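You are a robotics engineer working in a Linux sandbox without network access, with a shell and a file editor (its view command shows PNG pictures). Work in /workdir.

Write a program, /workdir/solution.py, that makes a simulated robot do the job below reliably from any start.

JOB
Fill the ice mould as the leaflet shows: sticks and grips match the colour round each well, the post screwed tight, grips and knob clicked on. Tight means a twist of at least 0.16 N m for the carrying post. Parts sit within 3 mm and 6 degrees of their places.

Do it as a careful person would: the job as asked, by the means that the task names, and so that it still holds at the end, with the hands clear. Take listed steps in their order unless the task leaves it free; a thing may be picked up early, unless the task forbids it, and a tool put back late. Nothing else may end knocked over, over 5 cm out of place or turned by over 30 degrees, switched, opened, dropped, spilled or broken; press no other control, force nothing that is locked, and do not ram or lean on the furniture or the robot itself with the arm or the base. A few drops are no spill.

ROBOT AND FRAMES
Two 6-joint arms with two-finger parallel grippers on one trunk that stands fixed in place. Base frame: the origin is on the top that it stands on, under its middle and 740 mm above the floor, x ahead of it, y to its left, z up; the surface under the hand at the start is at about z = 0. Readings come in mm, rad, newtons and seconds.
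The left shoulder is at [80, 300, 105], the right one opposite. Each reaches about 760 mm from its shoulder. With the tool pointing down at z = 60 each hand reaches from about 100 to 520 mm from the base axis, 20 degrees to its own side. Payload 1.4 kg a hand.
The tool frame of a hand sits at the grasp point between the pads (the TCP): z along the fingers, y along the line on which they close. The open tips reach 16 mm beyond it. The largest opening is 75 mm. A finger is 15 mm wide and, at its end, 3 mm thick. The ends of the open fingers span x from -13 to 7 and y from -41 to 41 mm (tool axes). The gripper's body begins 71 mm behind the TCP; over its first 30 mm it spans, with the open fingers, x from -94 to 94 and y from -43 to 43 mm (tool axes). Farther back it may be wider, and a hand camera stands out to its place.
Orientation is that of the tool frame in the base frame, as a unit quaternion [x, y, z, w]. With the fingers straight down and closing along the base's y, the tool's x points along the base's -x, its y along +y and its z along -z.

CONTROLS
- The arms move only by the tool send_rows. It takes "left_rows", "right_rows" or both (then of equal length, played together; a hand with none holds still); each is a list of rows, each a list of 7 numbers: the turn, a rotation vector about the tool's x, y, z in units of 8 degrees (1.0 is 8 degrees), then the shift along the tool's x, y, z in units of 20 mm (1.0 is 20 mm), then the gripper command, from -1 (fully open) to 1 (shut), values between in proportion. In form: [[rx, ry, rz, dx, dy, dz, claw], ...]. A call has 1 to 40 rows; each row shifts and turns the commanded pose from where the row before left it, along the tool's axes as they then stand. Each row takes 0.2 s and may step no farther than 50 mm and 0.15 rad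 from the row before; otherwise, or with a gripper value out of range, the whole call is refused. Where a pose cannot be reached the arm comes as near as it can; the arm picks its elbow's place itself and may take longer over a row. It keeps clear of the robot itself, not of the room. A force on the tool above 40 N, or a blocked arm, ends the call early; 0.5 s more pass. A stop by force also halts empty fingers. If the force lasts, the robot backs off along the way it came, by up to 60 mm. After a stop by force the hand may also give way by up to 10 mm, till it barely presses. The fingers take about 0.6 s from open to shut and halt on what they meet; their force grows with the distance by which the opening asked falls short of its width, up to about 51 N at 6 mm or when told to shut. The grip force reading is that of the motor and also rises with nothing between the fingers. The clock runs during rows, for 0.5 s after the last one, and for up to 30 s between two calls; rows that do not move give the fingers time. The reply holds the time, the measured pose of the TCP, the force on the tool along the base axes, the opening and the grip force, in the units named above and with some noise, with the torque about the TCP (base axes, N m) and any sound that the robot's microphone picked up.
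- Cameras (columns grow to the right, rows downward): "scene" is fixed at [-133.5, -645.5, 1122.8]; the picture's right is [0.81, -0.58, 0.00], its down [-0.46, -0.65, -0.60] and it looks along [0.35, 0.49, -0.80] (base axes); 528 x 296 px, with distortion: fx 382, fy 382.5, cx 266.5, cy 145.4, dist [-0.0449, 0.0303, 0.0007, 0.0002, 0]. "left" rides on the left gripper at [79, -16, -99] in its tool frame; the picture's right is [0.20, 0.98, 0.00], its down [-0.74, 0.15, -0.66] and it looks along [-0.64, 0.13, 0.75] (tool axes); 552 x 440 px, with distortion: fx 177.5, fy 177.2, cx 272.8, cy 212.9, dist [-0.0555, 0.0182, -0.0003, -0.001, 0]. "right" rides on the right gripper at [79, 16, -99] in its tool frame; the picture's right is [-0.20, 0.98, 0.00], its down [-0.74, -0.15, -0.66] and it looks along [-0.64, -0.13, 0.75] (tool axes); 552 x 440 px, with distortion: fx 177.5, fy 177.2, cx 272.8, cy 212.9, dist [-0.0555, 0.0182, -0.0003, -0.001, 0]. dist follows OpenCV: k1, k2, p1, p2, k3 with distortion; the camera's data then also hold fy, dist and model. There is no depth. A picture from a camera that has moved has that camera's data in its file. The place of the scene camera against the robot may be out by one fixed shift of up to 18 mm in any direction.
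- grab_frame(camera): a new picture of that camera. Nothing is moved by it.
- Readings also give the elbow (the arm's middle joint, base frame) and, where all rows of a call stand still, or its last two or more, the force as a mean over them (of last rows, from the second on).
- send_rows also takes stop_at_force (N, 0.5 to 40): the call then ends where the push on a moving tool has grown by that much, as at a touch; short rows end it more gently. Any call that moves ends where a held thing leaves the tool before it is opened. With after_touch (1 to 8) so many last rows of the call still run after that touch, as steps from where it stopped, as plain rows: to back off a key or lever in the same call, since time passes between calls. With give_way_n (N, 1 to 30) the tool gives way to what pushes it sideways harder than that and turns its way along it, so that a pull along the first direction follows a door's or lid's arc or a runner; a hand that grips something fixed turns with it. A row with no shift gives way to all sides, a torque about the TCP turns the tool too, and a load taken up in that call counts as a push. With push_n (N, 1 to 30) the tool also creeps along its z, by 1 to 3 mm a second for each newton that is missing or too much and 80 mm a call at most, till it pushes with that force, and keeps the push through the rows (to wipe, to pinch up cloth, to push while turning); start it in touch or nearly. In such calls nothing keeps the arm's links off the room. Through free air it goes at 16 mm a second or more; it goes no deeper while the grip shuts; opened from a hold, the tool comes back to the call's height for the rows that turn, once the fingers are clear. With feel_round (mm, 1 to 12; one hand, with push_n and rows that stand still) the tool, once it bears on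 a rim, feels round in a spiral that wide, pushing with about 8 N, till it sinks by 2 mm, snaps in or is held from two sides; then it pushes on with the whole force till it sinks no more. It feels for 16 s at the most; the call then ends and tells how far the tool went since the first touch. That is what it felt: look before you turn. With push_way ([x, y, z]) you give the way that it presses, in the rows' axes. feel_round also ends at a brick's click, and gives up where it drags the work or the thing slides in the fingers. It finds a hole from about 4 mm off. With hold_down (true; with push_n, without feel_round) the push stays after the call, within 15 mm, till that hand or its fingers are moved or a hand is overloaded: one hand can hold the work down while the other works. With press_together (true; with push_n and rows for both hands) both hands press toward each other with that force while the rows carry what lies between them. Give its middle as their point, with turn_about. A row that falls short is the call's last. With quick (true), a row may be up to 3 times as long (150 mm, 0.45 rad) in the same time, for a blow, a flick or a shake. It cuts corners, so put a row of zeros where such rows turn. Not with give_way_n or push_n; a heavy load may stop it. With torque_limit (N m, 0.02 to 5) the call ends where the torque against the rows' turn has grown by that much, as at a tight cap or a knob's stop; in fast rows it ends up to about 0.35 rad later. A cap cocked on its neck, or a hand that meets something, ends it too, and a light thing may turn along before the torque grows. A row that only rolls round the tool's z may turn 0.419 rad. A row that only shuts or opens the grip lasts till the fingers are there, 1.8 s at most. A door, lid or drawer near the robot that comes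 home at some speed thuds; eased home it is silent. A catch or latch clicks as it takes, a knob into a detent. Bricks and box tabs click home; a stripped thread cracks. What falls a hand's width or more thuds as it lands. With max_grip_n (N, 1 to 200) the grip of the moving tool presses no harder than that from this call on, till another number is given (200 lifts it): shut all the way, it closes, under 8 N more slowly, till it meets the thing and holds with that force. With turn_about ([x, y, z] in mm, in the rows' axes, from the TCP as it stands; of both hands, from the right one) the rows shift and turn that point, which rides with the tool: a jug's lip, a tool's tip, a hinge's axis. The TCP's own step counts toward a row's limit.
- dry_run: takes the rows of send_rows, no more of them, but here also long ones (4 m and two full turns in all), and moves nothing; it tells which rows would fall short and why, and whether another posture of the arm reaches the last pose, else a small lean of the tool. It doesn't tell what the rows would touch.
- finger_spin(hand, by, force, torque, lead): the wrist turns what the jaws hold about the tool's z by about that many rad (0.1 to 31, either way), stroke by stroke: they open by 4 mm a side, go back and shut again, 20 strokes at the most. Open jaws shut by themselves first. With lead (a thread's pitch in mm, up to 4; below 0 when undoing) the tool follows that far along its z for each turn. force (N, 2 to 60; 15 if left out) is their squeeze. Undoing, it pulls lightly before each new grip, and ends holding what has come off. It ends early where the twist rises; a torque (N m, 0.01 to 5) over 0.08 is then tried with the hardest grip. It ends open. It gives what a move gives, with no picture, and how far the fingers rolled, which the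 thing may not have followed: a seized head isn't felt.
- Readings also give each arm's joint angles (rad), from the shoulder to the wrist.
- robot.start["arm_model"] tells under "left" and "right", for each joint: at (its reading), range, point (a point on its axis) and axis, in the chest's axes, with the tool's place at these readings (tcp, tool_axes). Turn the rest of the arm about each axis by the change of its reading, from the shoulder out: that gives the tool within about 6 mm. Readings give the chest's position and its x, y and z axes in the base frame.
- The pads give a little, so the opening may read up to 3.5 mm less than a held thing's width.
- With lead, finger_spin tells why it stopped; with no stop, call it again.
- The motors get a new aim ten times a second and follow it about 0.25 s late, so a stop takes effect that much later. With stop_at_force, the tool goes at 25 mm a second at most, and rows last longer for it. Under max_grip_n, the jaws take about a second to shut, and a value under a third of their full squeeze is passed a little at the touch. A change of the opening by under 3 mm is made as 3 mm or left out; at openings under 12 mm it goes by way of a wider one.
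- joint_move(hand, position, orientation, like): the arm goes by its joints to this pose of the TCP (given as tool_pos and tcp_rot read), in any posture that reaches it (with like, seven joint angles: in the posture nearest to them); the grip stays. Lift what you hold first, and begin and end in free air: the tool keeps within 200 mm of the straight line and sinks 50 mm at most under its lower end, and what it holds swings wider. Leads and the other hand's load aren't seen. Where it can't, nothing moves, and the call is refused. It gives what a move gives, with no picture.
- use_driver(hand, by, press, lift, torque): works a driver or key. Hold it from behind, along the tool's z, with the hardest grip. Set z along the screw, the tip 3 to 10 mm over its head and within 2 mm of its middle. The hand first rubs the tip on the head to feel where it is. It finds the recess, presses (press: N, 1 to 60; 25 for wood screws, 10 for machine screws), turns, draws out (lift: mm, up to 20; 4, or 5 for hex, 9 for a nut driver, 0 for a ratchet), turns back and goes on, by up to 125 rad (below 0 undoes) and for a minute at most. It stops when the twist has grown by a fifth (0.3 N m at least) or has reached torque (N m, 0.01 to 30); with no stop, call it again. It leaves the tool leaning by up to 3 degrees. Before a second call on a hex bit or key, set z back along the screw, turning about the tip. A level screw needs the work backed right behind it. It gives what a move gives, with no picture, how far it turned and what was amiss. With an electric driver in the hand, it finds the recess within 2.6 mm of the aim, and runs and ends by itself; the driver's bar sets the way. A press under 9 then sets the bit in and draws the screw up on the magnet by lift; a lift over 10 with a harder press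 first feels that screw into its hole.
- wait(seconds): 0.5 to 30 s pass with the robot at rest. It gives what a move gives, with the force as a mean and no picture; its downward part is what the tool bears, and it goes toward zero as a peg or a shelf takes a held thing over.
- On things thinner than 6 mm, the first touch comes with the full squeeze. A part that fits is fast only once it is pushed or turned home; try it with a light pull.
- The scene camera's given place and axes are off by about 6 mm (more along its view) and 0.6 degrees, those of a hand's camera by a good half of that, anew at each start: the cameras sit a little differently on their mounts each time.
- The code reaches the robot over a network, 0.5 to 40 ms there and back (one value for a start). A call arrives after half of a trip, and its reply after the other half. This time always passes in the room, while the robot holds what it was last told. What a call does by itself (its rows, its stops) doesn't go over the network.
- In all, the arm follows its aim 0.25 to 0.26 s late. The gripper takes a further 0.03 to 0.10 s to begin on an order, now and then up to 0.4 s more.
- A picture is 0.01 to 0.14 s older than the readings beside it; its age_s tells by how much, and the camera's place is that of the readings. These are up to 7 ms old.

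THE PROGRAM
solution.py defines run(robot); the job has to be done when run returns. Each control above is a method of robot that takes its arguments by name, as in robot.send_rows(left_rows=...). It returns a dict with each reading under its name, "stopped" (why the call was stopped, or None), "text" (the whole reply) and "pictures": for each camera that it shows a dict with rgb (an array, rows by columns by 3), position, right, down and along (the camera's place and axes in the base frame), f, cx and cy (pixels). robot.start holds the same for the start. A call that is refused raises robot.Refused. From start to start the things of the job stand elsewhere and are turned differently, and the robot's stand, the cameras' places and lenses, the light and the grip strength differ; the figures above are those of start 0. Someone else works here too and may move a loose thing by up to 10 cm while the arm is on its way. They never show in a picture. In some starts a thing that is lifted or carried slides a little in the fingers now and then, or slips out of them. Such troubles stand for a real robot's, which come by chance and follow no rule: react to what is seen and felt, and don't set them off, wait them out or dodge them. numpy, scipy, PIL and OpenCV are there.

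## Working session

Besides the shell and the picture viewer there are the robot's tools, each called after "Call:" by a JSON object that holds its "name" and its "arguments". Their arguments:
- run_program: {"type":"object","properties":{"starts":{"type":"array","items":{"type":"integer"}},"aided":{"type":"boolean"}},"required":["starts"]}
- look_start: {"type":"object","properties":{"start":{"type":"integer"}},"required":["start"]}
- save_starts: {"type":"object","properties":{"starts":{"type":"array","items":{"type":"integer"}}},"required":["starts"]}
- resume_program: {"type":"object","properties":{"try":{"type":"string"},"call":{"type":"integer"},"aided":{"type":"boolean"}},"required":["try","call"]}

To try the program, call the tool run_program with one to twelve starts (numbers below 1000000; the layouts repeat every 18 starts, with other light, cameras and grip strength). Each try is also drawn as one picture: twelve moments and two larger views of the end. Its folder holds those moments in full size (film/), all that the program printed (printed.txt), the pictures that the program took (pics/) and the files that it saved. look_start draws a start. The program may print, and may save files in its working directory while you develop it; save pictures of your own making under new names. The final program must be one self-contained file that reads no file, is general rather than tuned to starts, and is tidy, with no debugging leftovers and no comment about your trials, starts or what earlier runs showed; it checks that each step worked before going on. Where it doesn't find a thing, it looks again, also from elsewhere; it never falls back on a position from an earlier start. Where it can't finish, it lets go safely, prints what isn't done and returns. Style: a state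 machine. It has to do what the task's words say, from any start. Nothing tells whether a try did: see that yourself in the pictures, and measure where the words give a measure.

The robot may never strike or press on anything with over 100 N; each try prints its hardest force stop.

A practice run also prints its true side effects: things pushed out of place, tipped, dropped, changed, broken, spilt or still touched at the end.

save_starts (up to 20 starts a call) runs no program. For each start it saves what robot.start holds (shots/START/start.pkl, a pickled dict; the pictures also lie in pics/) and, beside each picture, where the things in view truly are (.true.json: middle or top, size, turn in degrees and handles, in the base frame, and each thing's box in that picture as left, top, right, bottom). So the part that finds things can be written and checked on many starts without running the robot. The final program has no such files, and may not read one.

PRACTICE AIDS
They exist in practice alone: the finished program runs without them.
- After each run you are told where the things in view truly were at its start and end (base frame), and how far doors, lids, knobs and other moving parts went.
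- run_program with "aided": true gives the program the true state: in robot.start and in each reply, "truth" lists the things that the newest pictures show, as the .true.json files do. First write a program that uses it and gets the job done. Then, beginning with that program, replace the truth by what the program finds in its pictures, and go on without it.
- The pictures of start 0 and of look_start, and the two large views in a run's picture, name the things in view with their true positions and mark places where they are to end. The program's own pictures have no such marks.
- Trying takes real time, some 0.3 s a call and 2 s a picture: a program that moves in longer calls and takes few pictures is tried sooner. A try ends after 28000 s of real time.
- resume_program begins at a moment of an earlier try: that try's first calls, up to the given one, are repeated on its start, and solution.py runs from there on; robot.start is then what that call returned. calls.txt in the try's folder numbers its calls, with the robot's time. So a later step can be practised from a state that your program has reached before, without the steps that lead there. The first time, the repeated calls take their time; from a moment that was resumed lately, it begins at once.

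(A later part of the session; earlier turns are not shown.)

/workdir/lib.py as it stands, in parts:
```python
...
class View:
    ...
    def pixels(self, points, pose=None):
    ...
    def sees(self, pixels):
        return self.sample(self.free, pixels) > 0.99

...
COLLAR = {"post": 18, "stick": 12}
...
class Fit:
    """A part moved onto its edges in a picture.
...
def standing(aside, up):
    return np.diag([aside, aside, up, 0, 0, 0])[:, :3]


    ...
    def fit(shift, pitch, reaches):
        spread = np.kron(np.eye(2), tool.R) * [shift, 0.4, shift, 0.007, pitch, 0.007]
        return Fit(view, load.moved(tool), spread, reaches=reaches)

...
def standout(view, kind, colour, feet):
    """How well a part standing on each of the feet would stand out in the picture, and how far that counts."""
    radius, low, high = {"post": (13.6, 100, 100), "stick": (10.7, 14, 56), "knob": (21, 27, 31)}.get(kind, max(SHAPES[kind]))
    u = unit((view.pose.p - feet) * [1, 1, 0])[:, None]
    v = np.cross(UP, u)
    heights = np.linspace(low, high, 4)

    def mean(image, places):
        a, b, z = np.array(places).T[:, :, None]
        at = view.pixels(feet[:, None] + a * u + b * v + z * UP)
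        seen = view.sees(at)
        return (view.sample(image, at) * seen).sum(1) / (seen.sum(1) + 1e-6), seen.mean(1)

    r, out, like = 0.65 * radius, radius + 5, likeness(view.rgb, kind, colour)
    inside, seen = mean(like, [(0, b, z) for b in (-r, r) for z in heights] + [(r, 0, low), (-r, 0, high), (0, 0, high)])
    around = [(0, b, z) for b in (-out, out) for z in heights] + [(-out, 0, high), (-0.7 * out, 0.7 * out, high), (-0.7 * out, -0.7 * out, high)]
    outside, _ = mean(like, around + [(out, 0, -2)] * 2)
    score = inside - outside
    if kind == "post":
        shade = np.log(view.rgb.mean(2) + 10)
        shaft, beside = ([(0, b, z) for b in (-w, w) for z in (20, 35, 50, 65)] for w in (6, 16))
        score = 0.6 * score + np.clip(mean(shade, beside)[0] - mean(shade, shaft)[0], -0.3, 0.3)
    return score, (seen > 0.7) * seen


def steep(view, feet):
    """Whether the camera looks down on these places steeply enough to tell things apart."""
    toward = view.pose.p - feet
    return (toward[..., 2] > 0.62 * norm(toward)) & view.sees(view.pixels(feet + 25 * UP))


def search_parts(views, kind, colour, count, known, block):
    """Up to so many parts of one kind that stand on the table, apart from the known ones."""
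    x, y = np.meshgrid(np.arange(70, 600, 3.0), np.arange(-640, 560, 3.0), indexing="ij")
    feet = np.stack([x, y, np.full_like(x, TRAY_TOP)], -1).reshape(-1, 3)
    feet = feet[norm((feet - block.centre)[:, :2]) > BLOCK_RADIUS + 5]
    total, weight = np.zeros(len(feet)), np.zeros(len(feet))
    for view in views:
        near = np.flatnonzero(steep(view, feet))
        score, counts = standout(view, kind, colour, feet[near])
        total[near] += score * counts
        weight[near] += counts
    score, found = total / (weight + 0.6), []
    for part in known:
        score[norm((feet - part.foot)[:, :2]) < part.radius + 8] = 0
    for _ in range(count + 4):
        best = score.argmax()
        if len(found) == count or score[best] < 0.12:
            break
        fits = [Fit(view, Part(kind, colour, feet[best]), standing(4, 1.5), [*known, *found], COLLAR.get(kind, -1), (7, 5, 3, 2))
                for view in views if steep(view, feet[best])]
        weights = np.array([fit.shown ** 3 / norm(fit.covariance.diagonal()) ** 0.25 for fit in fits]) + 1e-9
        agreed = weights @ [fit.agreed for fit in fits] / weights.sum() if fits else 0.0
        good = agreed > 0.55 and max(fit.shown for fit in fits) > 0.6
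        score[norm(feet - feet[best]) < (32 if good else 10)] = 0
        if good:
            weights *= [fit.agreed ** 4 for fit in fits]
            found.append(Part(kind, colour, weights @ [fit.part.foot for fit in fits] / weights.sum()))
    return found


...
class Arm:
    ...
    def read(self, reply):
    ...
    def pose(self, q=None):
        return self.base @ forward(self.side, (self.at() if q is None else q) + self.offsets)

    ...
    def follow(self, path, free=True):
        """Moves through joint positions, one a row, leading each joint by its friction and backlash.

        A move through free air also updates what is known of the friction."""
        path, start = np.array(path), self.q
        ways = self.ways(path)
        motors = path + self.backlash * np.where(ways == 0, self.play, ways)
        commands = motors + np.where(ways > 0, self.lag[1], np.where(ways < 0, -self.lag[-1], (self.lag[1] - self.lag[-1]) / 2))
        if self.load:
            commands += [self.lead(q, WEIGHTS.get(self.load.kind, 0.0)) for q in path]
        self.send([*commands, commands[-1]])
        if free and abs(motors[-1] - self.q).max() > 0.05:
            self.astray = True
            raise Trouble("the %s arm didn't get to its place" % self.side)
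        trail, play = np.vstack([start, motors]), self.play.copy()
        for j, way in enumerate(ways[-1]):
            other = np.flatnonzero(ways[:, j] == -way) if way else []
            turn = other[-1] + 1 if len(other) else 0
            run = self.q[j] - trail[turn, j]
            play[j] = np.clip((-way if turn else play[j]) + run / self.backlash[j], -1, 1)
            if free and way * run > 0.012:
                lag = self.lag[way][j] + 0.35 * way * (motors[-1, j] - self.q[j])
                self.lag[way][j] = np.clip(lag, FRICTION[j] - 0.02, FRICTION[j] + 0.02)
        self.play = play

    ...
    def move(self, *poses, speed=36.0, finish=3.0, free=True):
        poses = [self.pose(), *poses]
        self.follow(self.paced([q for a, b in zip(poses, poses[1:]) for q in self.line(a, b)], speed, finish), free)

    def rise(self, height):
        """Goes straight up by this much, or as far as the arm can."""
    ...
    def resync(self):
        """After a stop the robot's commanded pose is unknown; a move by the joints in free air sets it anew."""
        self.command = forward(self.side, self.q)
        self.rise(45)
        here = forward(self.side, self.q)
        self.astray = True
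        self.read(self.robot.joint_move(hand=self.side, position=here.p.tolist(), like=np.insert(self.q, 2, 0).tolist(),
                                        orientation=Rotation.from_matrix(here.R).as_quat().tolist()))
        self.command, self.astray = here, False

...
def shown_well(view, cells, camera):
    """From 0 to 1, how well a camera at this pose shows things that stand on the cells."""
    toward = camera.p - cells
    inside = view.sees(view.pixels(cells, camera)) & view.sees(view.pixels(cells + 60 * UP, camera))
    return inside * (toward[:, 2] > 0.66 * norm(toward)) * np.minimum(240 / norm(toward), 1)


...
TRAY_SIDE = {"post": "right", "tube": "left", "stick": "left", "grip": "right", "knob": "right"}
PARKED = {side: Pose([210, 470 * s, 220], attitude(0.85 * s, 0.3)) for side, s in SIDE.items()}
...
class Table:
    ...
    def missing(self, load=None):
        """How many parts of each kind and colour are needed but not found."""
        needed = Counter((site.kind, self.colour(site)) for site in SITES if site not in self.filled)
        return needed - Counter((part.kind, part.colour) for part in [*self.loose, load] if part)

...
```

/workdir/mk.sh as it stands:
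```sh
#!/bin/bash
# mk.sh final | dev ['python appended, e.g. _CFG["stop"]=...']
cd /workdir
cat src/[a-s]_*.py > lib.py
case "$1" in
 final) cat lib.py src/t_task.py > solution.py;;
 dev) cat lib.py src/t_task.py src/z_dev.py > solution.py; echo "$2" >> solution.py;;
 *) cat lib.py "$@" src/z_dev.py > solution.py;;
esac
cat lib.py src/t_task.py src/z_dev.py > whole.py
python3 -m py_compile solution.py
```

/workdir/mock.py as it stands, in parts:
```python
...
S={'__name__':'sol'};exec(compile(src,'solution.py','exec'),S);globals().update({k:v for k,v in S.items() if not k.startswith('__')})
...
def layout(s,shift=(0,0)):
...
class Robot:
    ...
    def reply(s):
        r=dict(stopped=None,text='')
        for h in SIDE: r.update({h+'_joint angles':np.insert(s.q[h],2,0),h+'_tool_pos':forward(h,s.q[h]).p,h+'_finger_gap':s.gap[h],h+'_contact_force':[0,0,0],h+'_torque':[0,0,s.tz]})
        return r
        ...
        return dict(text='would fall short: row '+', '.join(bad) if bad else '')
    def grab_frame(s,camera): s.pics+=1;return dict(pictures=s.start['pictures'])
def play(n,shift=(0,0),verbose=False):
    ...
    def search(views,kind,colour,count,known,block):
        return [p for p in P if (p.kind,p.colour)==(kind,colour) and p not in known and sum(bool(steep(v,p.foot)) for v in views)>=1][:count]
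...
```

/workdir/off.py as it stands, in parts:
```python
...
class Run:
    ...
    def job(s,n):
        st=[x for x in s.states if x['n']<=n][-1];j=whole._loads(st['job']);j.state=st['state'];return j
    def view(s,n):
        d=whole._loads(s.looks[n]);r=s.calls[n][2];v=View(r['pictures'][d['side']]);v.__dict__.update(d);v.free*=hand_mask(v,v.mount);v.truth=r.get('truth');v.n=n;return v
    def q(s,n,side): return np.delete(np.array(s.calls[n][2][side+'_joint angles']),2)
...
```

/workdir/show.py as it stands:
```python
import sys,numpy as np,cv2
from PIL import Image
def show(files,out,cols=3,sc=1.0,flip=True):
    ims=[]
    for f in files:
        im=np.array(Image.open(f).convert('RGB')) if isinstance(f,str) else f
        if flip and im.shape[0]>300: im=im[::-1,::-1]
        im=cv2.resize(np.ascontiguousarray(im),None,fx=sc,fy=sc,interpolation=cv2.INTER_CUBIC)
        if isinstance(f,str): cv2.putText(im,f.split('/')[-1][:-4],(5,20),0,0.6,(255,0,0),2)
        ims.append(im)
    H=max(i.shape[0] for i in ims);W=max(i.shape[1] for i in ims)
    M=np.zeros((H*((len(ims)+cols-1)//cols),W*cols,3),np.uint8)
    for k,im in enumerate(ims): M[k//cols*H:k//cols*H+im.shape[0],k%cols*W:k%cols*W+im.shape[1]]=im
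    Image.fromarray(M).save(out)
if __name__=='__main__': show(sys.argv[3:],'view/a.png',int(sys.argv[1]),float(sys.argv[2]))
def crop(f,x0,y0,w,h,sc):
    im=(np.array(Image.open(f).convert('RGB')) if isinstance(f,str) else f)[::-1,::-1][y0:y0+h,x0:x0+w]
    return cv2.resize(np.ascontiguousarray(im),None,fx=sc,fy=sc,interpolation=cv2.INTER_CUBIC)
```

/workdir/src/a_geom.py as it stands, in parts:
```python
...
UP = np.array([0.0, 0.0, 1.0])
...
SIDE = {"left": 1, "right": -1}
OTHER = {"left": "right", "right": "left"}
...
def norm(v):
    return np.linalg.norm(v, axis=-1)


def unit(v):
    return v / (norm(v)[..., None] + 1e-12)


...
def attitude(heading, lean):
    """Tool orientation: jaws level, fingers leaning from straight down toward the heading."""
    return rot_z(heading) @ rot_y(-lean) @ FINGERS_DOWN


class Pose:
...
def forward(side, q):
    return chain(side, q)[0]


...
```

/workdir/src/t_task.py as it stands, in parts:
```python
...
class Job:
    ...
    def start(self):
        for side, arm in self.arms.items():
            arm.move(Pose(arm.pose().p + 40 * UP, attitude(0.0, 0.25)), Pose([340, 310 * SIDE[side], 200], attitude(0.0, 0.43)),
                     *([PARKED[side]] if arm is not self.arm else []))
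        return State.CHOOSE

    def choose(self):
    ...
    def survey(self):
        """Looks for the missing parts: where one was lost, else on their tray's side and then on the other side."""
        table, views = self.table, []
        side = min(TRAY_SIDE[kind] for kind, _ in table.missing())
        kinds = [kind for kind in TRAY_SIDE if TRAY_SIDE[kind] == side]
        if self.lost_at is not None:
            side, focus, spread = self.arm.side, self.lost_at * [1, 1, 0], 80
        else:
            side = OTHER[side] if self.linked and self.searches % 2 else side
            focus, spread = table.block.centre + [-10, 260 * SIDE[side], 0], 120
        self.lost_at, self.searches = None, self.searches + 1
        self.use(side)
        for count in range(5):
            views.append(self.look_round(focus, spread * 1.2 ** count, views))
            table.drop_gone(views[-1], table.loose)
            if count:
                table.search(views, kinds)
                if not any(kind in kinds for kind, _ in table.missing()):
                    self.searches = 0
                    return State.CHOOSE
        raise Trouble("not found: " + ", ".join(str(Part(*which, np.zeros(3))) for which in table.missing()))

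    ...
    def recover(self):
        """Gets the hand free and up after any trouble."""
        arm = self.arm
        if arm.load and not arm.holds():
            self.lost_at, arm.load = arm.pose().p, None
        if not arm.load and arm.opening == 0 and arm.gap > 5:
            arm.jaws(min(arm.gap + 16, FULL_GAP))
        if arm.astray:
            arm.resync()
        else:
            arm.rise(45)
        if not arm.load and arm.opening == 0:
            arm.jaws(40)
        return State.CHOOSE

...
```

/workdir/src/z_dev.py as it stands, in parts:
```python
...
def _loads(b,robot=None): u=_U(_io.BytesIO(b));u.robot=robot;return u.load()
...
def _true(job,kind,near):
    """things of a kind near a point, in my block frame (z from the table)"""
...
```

View /workdir/view/a.png

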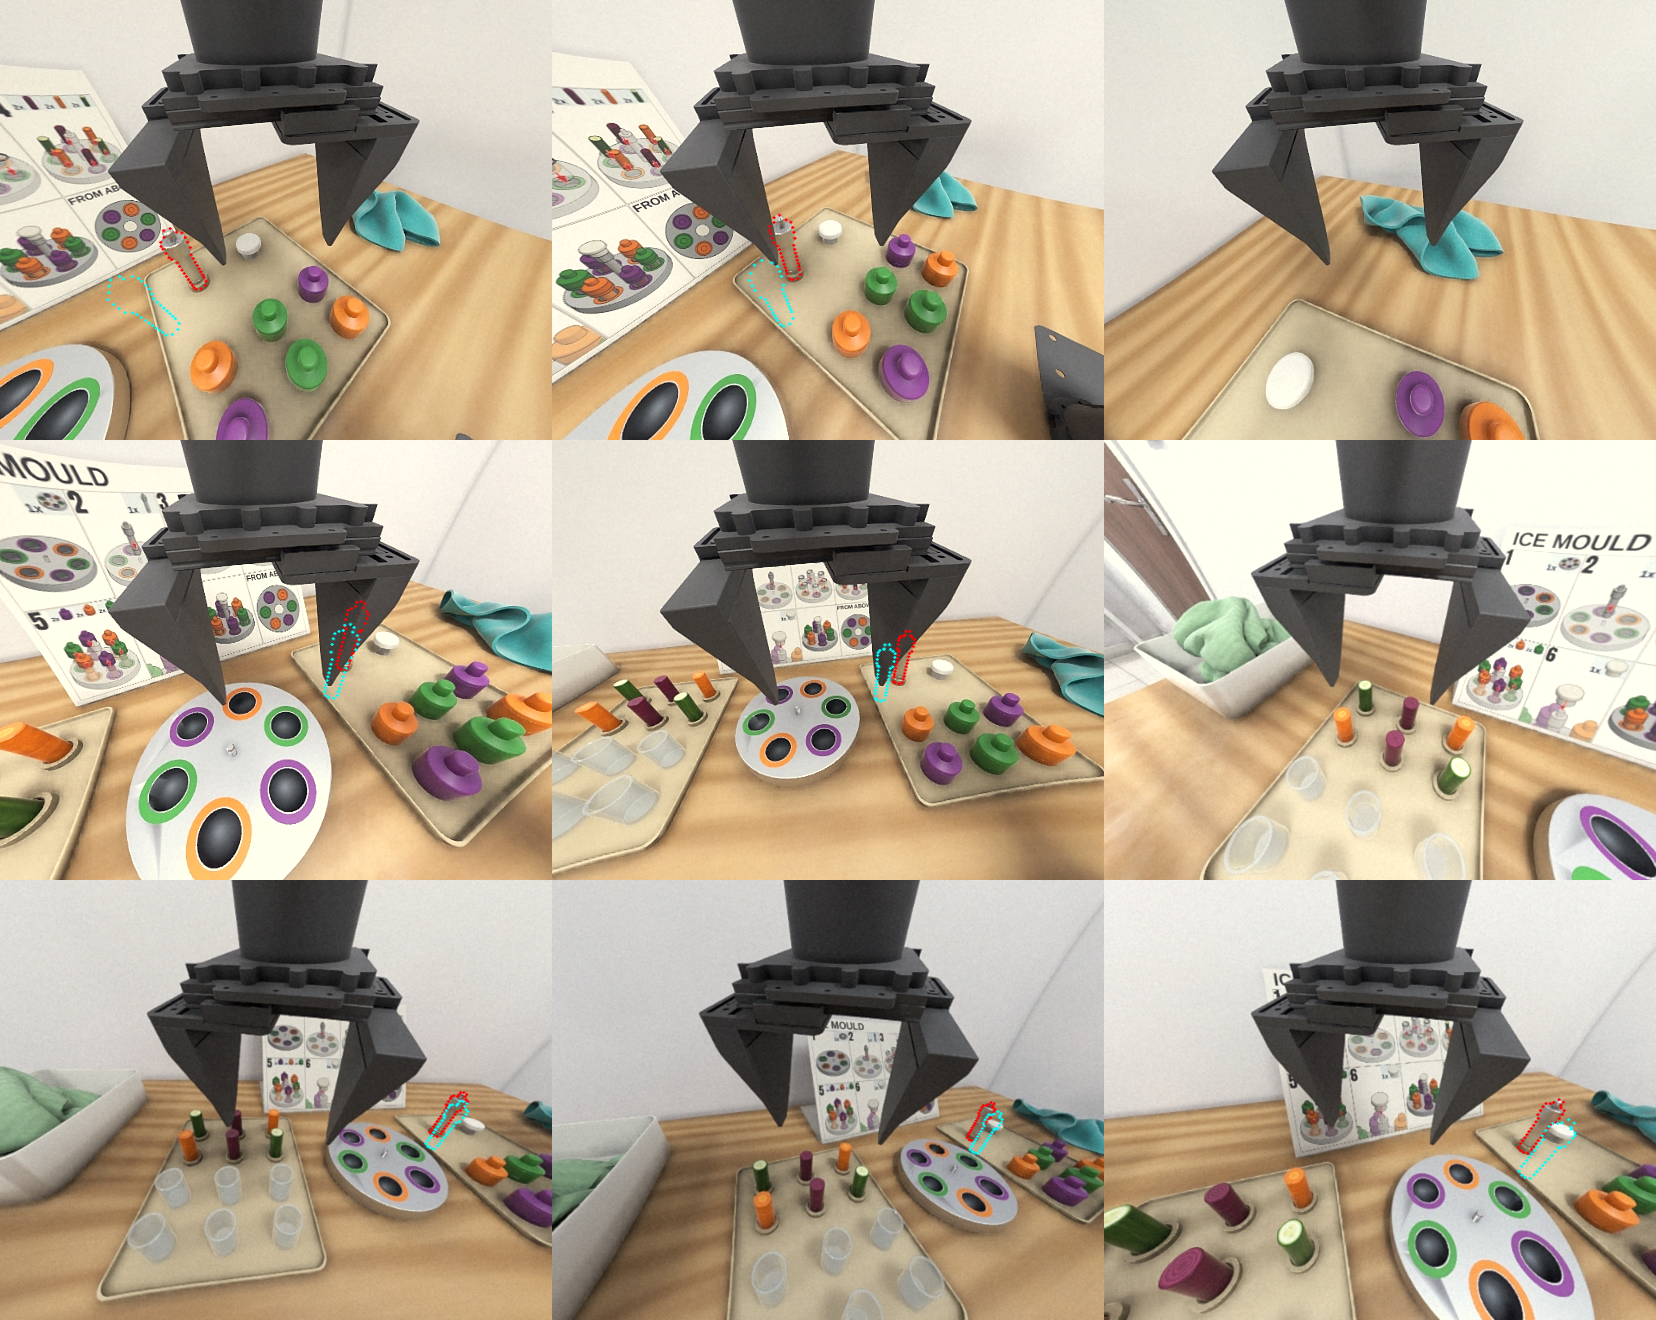

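```bash
cd /workdir; cat > ed.py <<'E'
def sub(f,a,b,n=1):
    import glob
    f=glob.glob('/workdir/src/%s_*.py'%f)[0]
    s=open(f).read();assert s.count(a)>=1,(f,a);open(f,'w').write(s.replace(a,b,n))
def between(f,a,b,new):
    import glob
    f=glob.glob('/workdir/src/%s_*.py'%f)[0]
    s=open(f).read();i=s.index(a);j=s.index(b,i+1) if b else len(s);open(f,'w').write(s[:i]+new+s[j:])
E
python3 - <<'E'
from ed import *
sub('f','''    inside = view.sees(view.pixels(cells, camera)) & view.sees(view.pixels(cells + 60 * UP, camera))
    return inside * (toward''','''    aside = 14 * unit(np.cross(UP, toward))
    inside = [view.sees(view.pixels(cells + height * UP + s * aside, camera)) for height in (10, 55, 105) for s in (1, -1)]
    return np.mean(inside, 0) ** 3 * (toward''')
sub('c','return score, (seen > 0.7) * seen','return score, (seen > 0.3) * seen ** 2')
sub('c','''        good = agreed > 0.55 and max(fit.shown for fit in fits) > 0.6''','''        good = bool(fits) and agreed > (0.55 if sum(fit.shown for fit in fits) > 1.4 else 0.72) and max(fit.shown for fit in fits) > 0.6''')
sub('e','.max() > 0.05:','.max() > 0.08:')
sub('e','''            if free and way * run > 0.012:
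                lag = self.lag[way][j] + 0.35 * way * (motors[-1, j] - self.q[j])''','''            if free and min(way * run, way * (motors[-1, j] - trail[turn, j])) > 0.012:
                lag = self.lag[way][j] + 0.35 * np.clip(way * (motors[-1, j] - self.q[j]), -0.01, 0.01)''')
sub('e','''        """After a stop the robot's commanded pose is unknown; a move by the joints in free air sets it anew."""
        self.command = forward(self.side, self.q)
        self.rise(45)
        here''','''        """At the start and after a stop the robot's commanded pose is unknown; a move by the joints sets it anew."""
        here''')
sub('t','''        if arm.astray:
            arm.resync()
        else:
            arm.rise(45)
''','''        astray = arm.astray
        if astray:
            arm.command = forward(arm.side, arm.q)
        arm.rise(45)
        if astray:
            arm.resync()
''')
sub('t','''            arm.move(Pose(arm.pose().p + 40 * UP, attitude(0.0, 0.25)), Pose([340, 310 * SIDE[side], 200], attitude(0.0, 0.43)),
                     *([PARKED[side]] if arm is not self.arm else []))
''','''            arm.move(Pose(arm.pose().p + 40 * UP, attitude(0.0, 0.25)), Pose([340, 310 * SIDE[side], 200], attitude(0.0, 0.43)),
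                     *([PARKED[side]] if arm is not self.arm else []), free=False)
            arm.resync()
''')
sub('t','side = OTHER[side] if self.linked and self.searches % 2 else side','side = OTHER[side] if self.linked and self.searches % 3 == 2 else side')
s=open('mock.py').read()
s=s.replace("    def grab_frame(s,camera)","    def joint_move(s,hand,position,orientation,like): s.cmd[hand]=Pose(position,Rotation.from_quat(orientation).as_matrix());return s.reply()\n    def grab_frame(s,camera)");open('mock.py','w').write(s)
E
./mk.sh dev; OMP_NUM_THREADS=1 python3 mock.py 11; cat > s1.py <<'E'
# survey check on recorded views
from off import *
for name in sys.argv[1:]:
    R=Run(name);S=[x for x in R.states];o=[]
    for a,b in zip(S,S[1:]):
        if a['state']!='SURVEY': continue
        j=R.job(a['n']);j=whole._loads(a['job']);V=[R.view(n) for n in R.looks if a['n']<n<=b['n']]
        side=min(TRAY_SIDE[k] for k,_ in j.table.missing());kinds=[k for k in TRAY_SIDE if TRAY_SIDE[k]==side];k0=len(j.table.loose)
        for c in range(2,len(V)+1):
            j.table.search(V[:c],kinds)
            if not any(k in kinds for k,_ in j.table.missing()): break
        j.robot=type('r',(),{})();j.robot.truth=[t for v in V for t in v.truth or []]+R.start['truth'];j.robot.truth=j.robot.truth+[t for t in V[0].truth if 'block' in t['name']]
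        E=[norm((whole._true(j,p.kind,p.foot)[0]-p.foot)[:2]) for p in j.table.loose[k0:]]
        o.append('%s %d/%d views, miss %d, err %s'%(side,c,len(V),sum(n for (k,_),n in j.table.missing().items() if k in kinds),np.round(sorted(E)[-2:],1)))
    print(name,' | '.join(o))
E
export OMP_NUM_THREADS=1; python3 s1.py 018_start{1,2,3,5,6,7} & python3 s1.py 018_start{10,11,12,13,14,15}; wait
```

```text
The mould is filled.
11 (0, 0) sim 610 cpu 6 calls 254 pics 152 dry 38 margins {} minvis [(93, 'grip', 0), (95, 'grip', 0)] 
    poRNone:18/21 tuL4:14/17 tuL5:14/17 tuL3:16/29 tuL0:16/29 tuL2:18/25 tuL1:18/25 stL4:17/21 stL5:17/21 stL3:18/21 stL0:18/21 stL2:18/21 stL1:18/21 grR0:17/21 grR1:17/21 grR5:17/21 grR2:17/21 grR4:17/21 grR3:17/21 knRNone:17/21
{'START': [0.0, 7.2], 'CHOOSE': [0.6, 13.9], 'CALIBRATE': [0.6, 47.0], 'SURVEY': [0.6, 14.8], 'LINK': [0.0, 0.0], 'PICK': [1.4, 165.8], 'CARRY': [2.1, 81.4], 'ALIGN': [0.3, 30.3], 'LOWER': [0.1, 40.7], 'RELEASE': [0.1, 54.8], 'CHECK': [0.1, 0.0], 'SCREW': [0.3, 131.6], 'CLICK': [0.0, 18.2], 'FINISH': [0.0, 4.1]}
018_start1 left 3/3 views, miss 0, err [3.7 3.7] | right 3/3 views, miss 1, err [73.9 94.7]
018_start2 left 2/2 views, miss 1, err [2.  2.2] | right 3/3 views, miss 0, err [94.9 98.7]
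018_start3 left 2/2 views, miss 0, err [2.8 3.4] | right 3/3 views, miss 0, err [96.5 98.4]
018_start5 left 2/2 views, miss 0, err [5.2 5.3] | right 2/2 views, miss 0, err [94.1 96.1]
018_start6 left 2/2 views, miss 0, err [2.6 2.6] | right 2/2 views, miss 0, err [95.6 96.2]
018_start7 left 2/2 views, miss 0, err [2.3 3.2] | right 2/2 views, miss 0, err [94.5 97.1]
018_start10 left 2/2 views, miss 0, err [2.8 5.5] | right 2/2 views, miss 0, err [94.4 97. ]
018_start11 left 2/2 views, miss 0, err [1.9 2.8] | right 5/5 views, miss 1, err [73.9 95.4] | right 4/4 views, miss 1, err []
018_start12 left 2/2 views, miss 0, err [2.6 3.8] | right 2/2 views, miss 0, err [74.7 95.5]
018_start13 left 3/3 views, miss 0, err [4.6 5.7] | right 4/4 views, miss 0, err [93.6 96.7]
018_start14 left 2/2 views, miss 0, err [3.2 3.3] | right 2/2 views, miss 0, err [93.9 94. ]
018_start15 left 3/3 views, miss 0, err [3.1 4.3] | right 2/2 views, miss 0, err [96.4 97.4]
```

```bash
cd /workdir; python3 - <<'E'
from off import *
R=Run('018_start11');j=R.job(39);V=[R.view(n) for n in (41,43,45,47,49)]
init=Fit.__init__
def _init(s,view,part,*a,**k):
    init(s,view,part,*a,**k);print('   ',view.n,part.foot,'%.2f %.2f'%(s.shown,s.agreed),s.part.foot,standout(view,'post',None,part.foot[None]))
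Fit.__init__=_init
for c in (2,5):
    print(search_parts(V[:c],'post',None,1,[],j.table.block))
for v in V: print(standout(v,'post',None,np.array([[384.5,-276.3,4]])))
E
```

```text
    43 [ 484. -133.    4.] 1.00 0.45 [ 484.2  -134.79    2.99] (array([0.64]), array([1.]))
    41 [ 463. -235.    4.] 1.00 0.34 [ 463.23 -235.25    4.34] (array([0.56]), array([1.]))
    43 [ 463. -235.    4.] 0.51 0.32 [ 461.64 -234.12    3.68] (array([0.36]), array([0.13]))
    41 [ 442. -238.    4.] 1.00 0.36 [ 439.65 -239.67    4.38] (array([0.55]), array([1.]))
    43 [ 442. -238.    4.] 0.43 0.37 [ 446.   -237.81    4.93] (array([-0.24]), array([0.]))
    43 [ 496. -127.    4.] 1.00 0.36 [ 499.34 -128.52    4.28] (array([0.54]), array([1.]))
    41 [ 469. -217.    4.] 1.00 0.28 [ 460.09 -217.19    1.53] (array([0.14]), array([1.]))
    43 [ 469. -217.    4.] 0.90 0.33 [ 469.29 -215.58    4.81] (array([0.69]), array([1.]))
[]
    43 [ 484. -133.    4.] 1.00 0.45 [ 484.2  -134.79    2.99] (array([0.64]), array([1.]))
    47 [ 484. -133.    4.] 0.67 0.44 [ 475.54 -133.22    1.82] (array([0.12]), array([0.]))
    41 [ 463. -235.    4.] 1.00 0.34 [ 463.23 -235.25    4.34] (array([0.56]), array([1.]))
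    43 [ 463. -235.    4.] 0.51 0.32 [ 461.64 -234.12    3.68] (array([0.36]), array([0.13]))
    41 [ 442. -238.    4.] 1.00 0.36 [ 439.65 -239.67    4.38] (array([0.55]), array([1.]))
    43 [ 442. -238.    4.] 0.43 0.37 [ 446.   -237.81    4.93] (array([-0.24]), array([0.]))
    47 [ 442. -238.    4.] 0.48 0.31 [ 444.12 -233.92    3.85] (array([0.03]), array([0.]))
    41 [ 442. -184.    4.] 1.00 0.50 [ 442.75 -186.5     2.7 ] (array([0.21]), array([1.]))
    43 [ 442. -184.    4.] 1.00 0.31 [ 441.96 -185.58    3.34] (array([0.44]), array([1.]))
    47 [ 442. -184.    4.] 0.89 0.45 [ 438.19 -183.06    3.19] (array([0.62]), array([0.83]))
    43 [ 496. -127.    4.] 1.00 0.36 [ 499.34 -128.52    4.28] (array([0.54]), array([1.]))
[]
(array([0.32]), array([0.4]))
(array([0.52]), array([0.4]))
(array([0.]), array([0.]))
(array([0.]), array([0.]))
(array([0.3]), array([0.]))
```

```bash
cd /workdir; cat > s2.py <<'E'
from off import *
import mock
res={}
for s in map(int,sys.argv[1:]):
    R=Run('018_start%d'%s);S=R.states;B,P=mock.layout(s);end=R.job(10**6)
    for a,b in zip(S,S[1:]):
        if a['state']!='SURVEY': continue
        j=whole._loads(a['job']);V=[R.view(n) for n in R.looks if a['n']<n<=b['n']][:3]
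        side=min(TRAY_SIDE[k] for k,_ in j.table.missing())
        if V[0].side!=side: continue
        L=[p for p in end.table.loose if TRAY_SIDE[p.kind]==side]
        if s==11 and side=='right': L[-1].foot=np.array([384.5,-276.3,4])
        for p in L:
            fits=[Fit(v,p,standing(4,1.5),[o for o in L if o is not p],COLLAR.get(p.kind,-1),(7,5,3,2)) for v in V if steep(v,p.foot)]
            w=np.array([f.shown**3/norm(f.covariance.diagonal())**.25 for f in fits])+1e-9
            res.setdefault(p.kind,[]).append((w@[f.agreed for f in fits]/w.sum(),sum(f.shown for f in fits)))
for k,v in res.items(): v=np.array(v);print(k,np.sort(v[:,0])[:8],np.median(v[:,0]).round(2),np.sort(v[:,1])[:5])
E
export OMP_NUM_THREADS=1; python3 s2.py 1 2 3 5 6 7 & python3 s2.py 10 11 12 13 14 15; wait
```

```text
stick [0.66 0.7  0.7  0.7  0.72 0.72 0.73 0.73] 0.8 [0.68 0.79 0.94 1.   1.  ]
tube [0.76 0.77 0.77 0.79 0.81 0.81 0.81 0.83] 0.88 [0.92 1.   1.   1.   1.  ]
grip [0.71 0.71 0.72 0.74 0.75 0.79 0.8  0.8 ] 0.85 [1. 1. 1. 1. 1.]
post [0.76 0.8  0.81 0.81 0.86 0.88] 0.81 [1.   1.49 1.85 1.98 2.  ]
knob [0.81 0.82 0.85 0.87 0.92 0.95] 0.86 [1. 2. 2. 2. 2.]
stick [0.56 0.68 0.68 0.7  0.7  0.7  0.71 0.72] 0.83 [0.88 0.97 1.   1.51 1.51]
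tube [0.69 0.73 0.73 0.74 0.75 0.76 0.78 0.79] 0.86 [0.66 1.   1.   1.   1.  ]
grip [0.71 0.73 0.75 0.78 0.79 0.79 0.81 0.82] 0.87 [0.54 0.81 1.   1.   1.  ]
post [0.79 0.81 0.82 0.85 0.89 0.89] 0.84 [1.   1.43 1.96 2.   2.  ]
knob [0.76 0.85 0.86 0.86 0.9  0.91] 0.86 [1. 2. 2. 2. 3.]
```

```bash
cd /workdir; python3 - <<'E'
from ed import *
sub('c','''good = bool(fits) and agreed > (0.55 if sum(fit.shown for fit in fits) > 1.4 else 0.72) and max''','''good = agreed > (0.55 if colour else 0.66) and max''')
sub('c','range(count + 4)','range(count + 14)')
sub('c','(32 if good else 10)','(32 if good else 14)')
E
./mk.sh dev; export OMP_NUM_THREADS=1; python3 s1.py 018_start{1,2} & python3 s1.py 018_start{11,13}; wait
```

```text
018_start1 left 3/3 views, miss 0, err [3.7 3.7] | right 3/3 views, miss 0, err [73.9 94.7]
018_start2 left 2/2 views, miss 0, err [2.  2.2] | right 2/3 views, miss 0, err [94.9 98.7]
018_start11 left 2/2 views, miss 0, err [1.9 2.8] | right 2/5 views, miss 0, err [73.9 95.4] | right 4/4 views, miss 1, err []
018_start13 left 3/3 views, miss 0, err [4.6 5.7] | right 4/4 views, miss 0, err [93.6 96.7]
```

```bash
cd /workdir; ./mk.sh dev '_CFG["stop"]=lambda j,s:j.robot.t>950 or j.troubles>7'
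```

```text
(no output)
```

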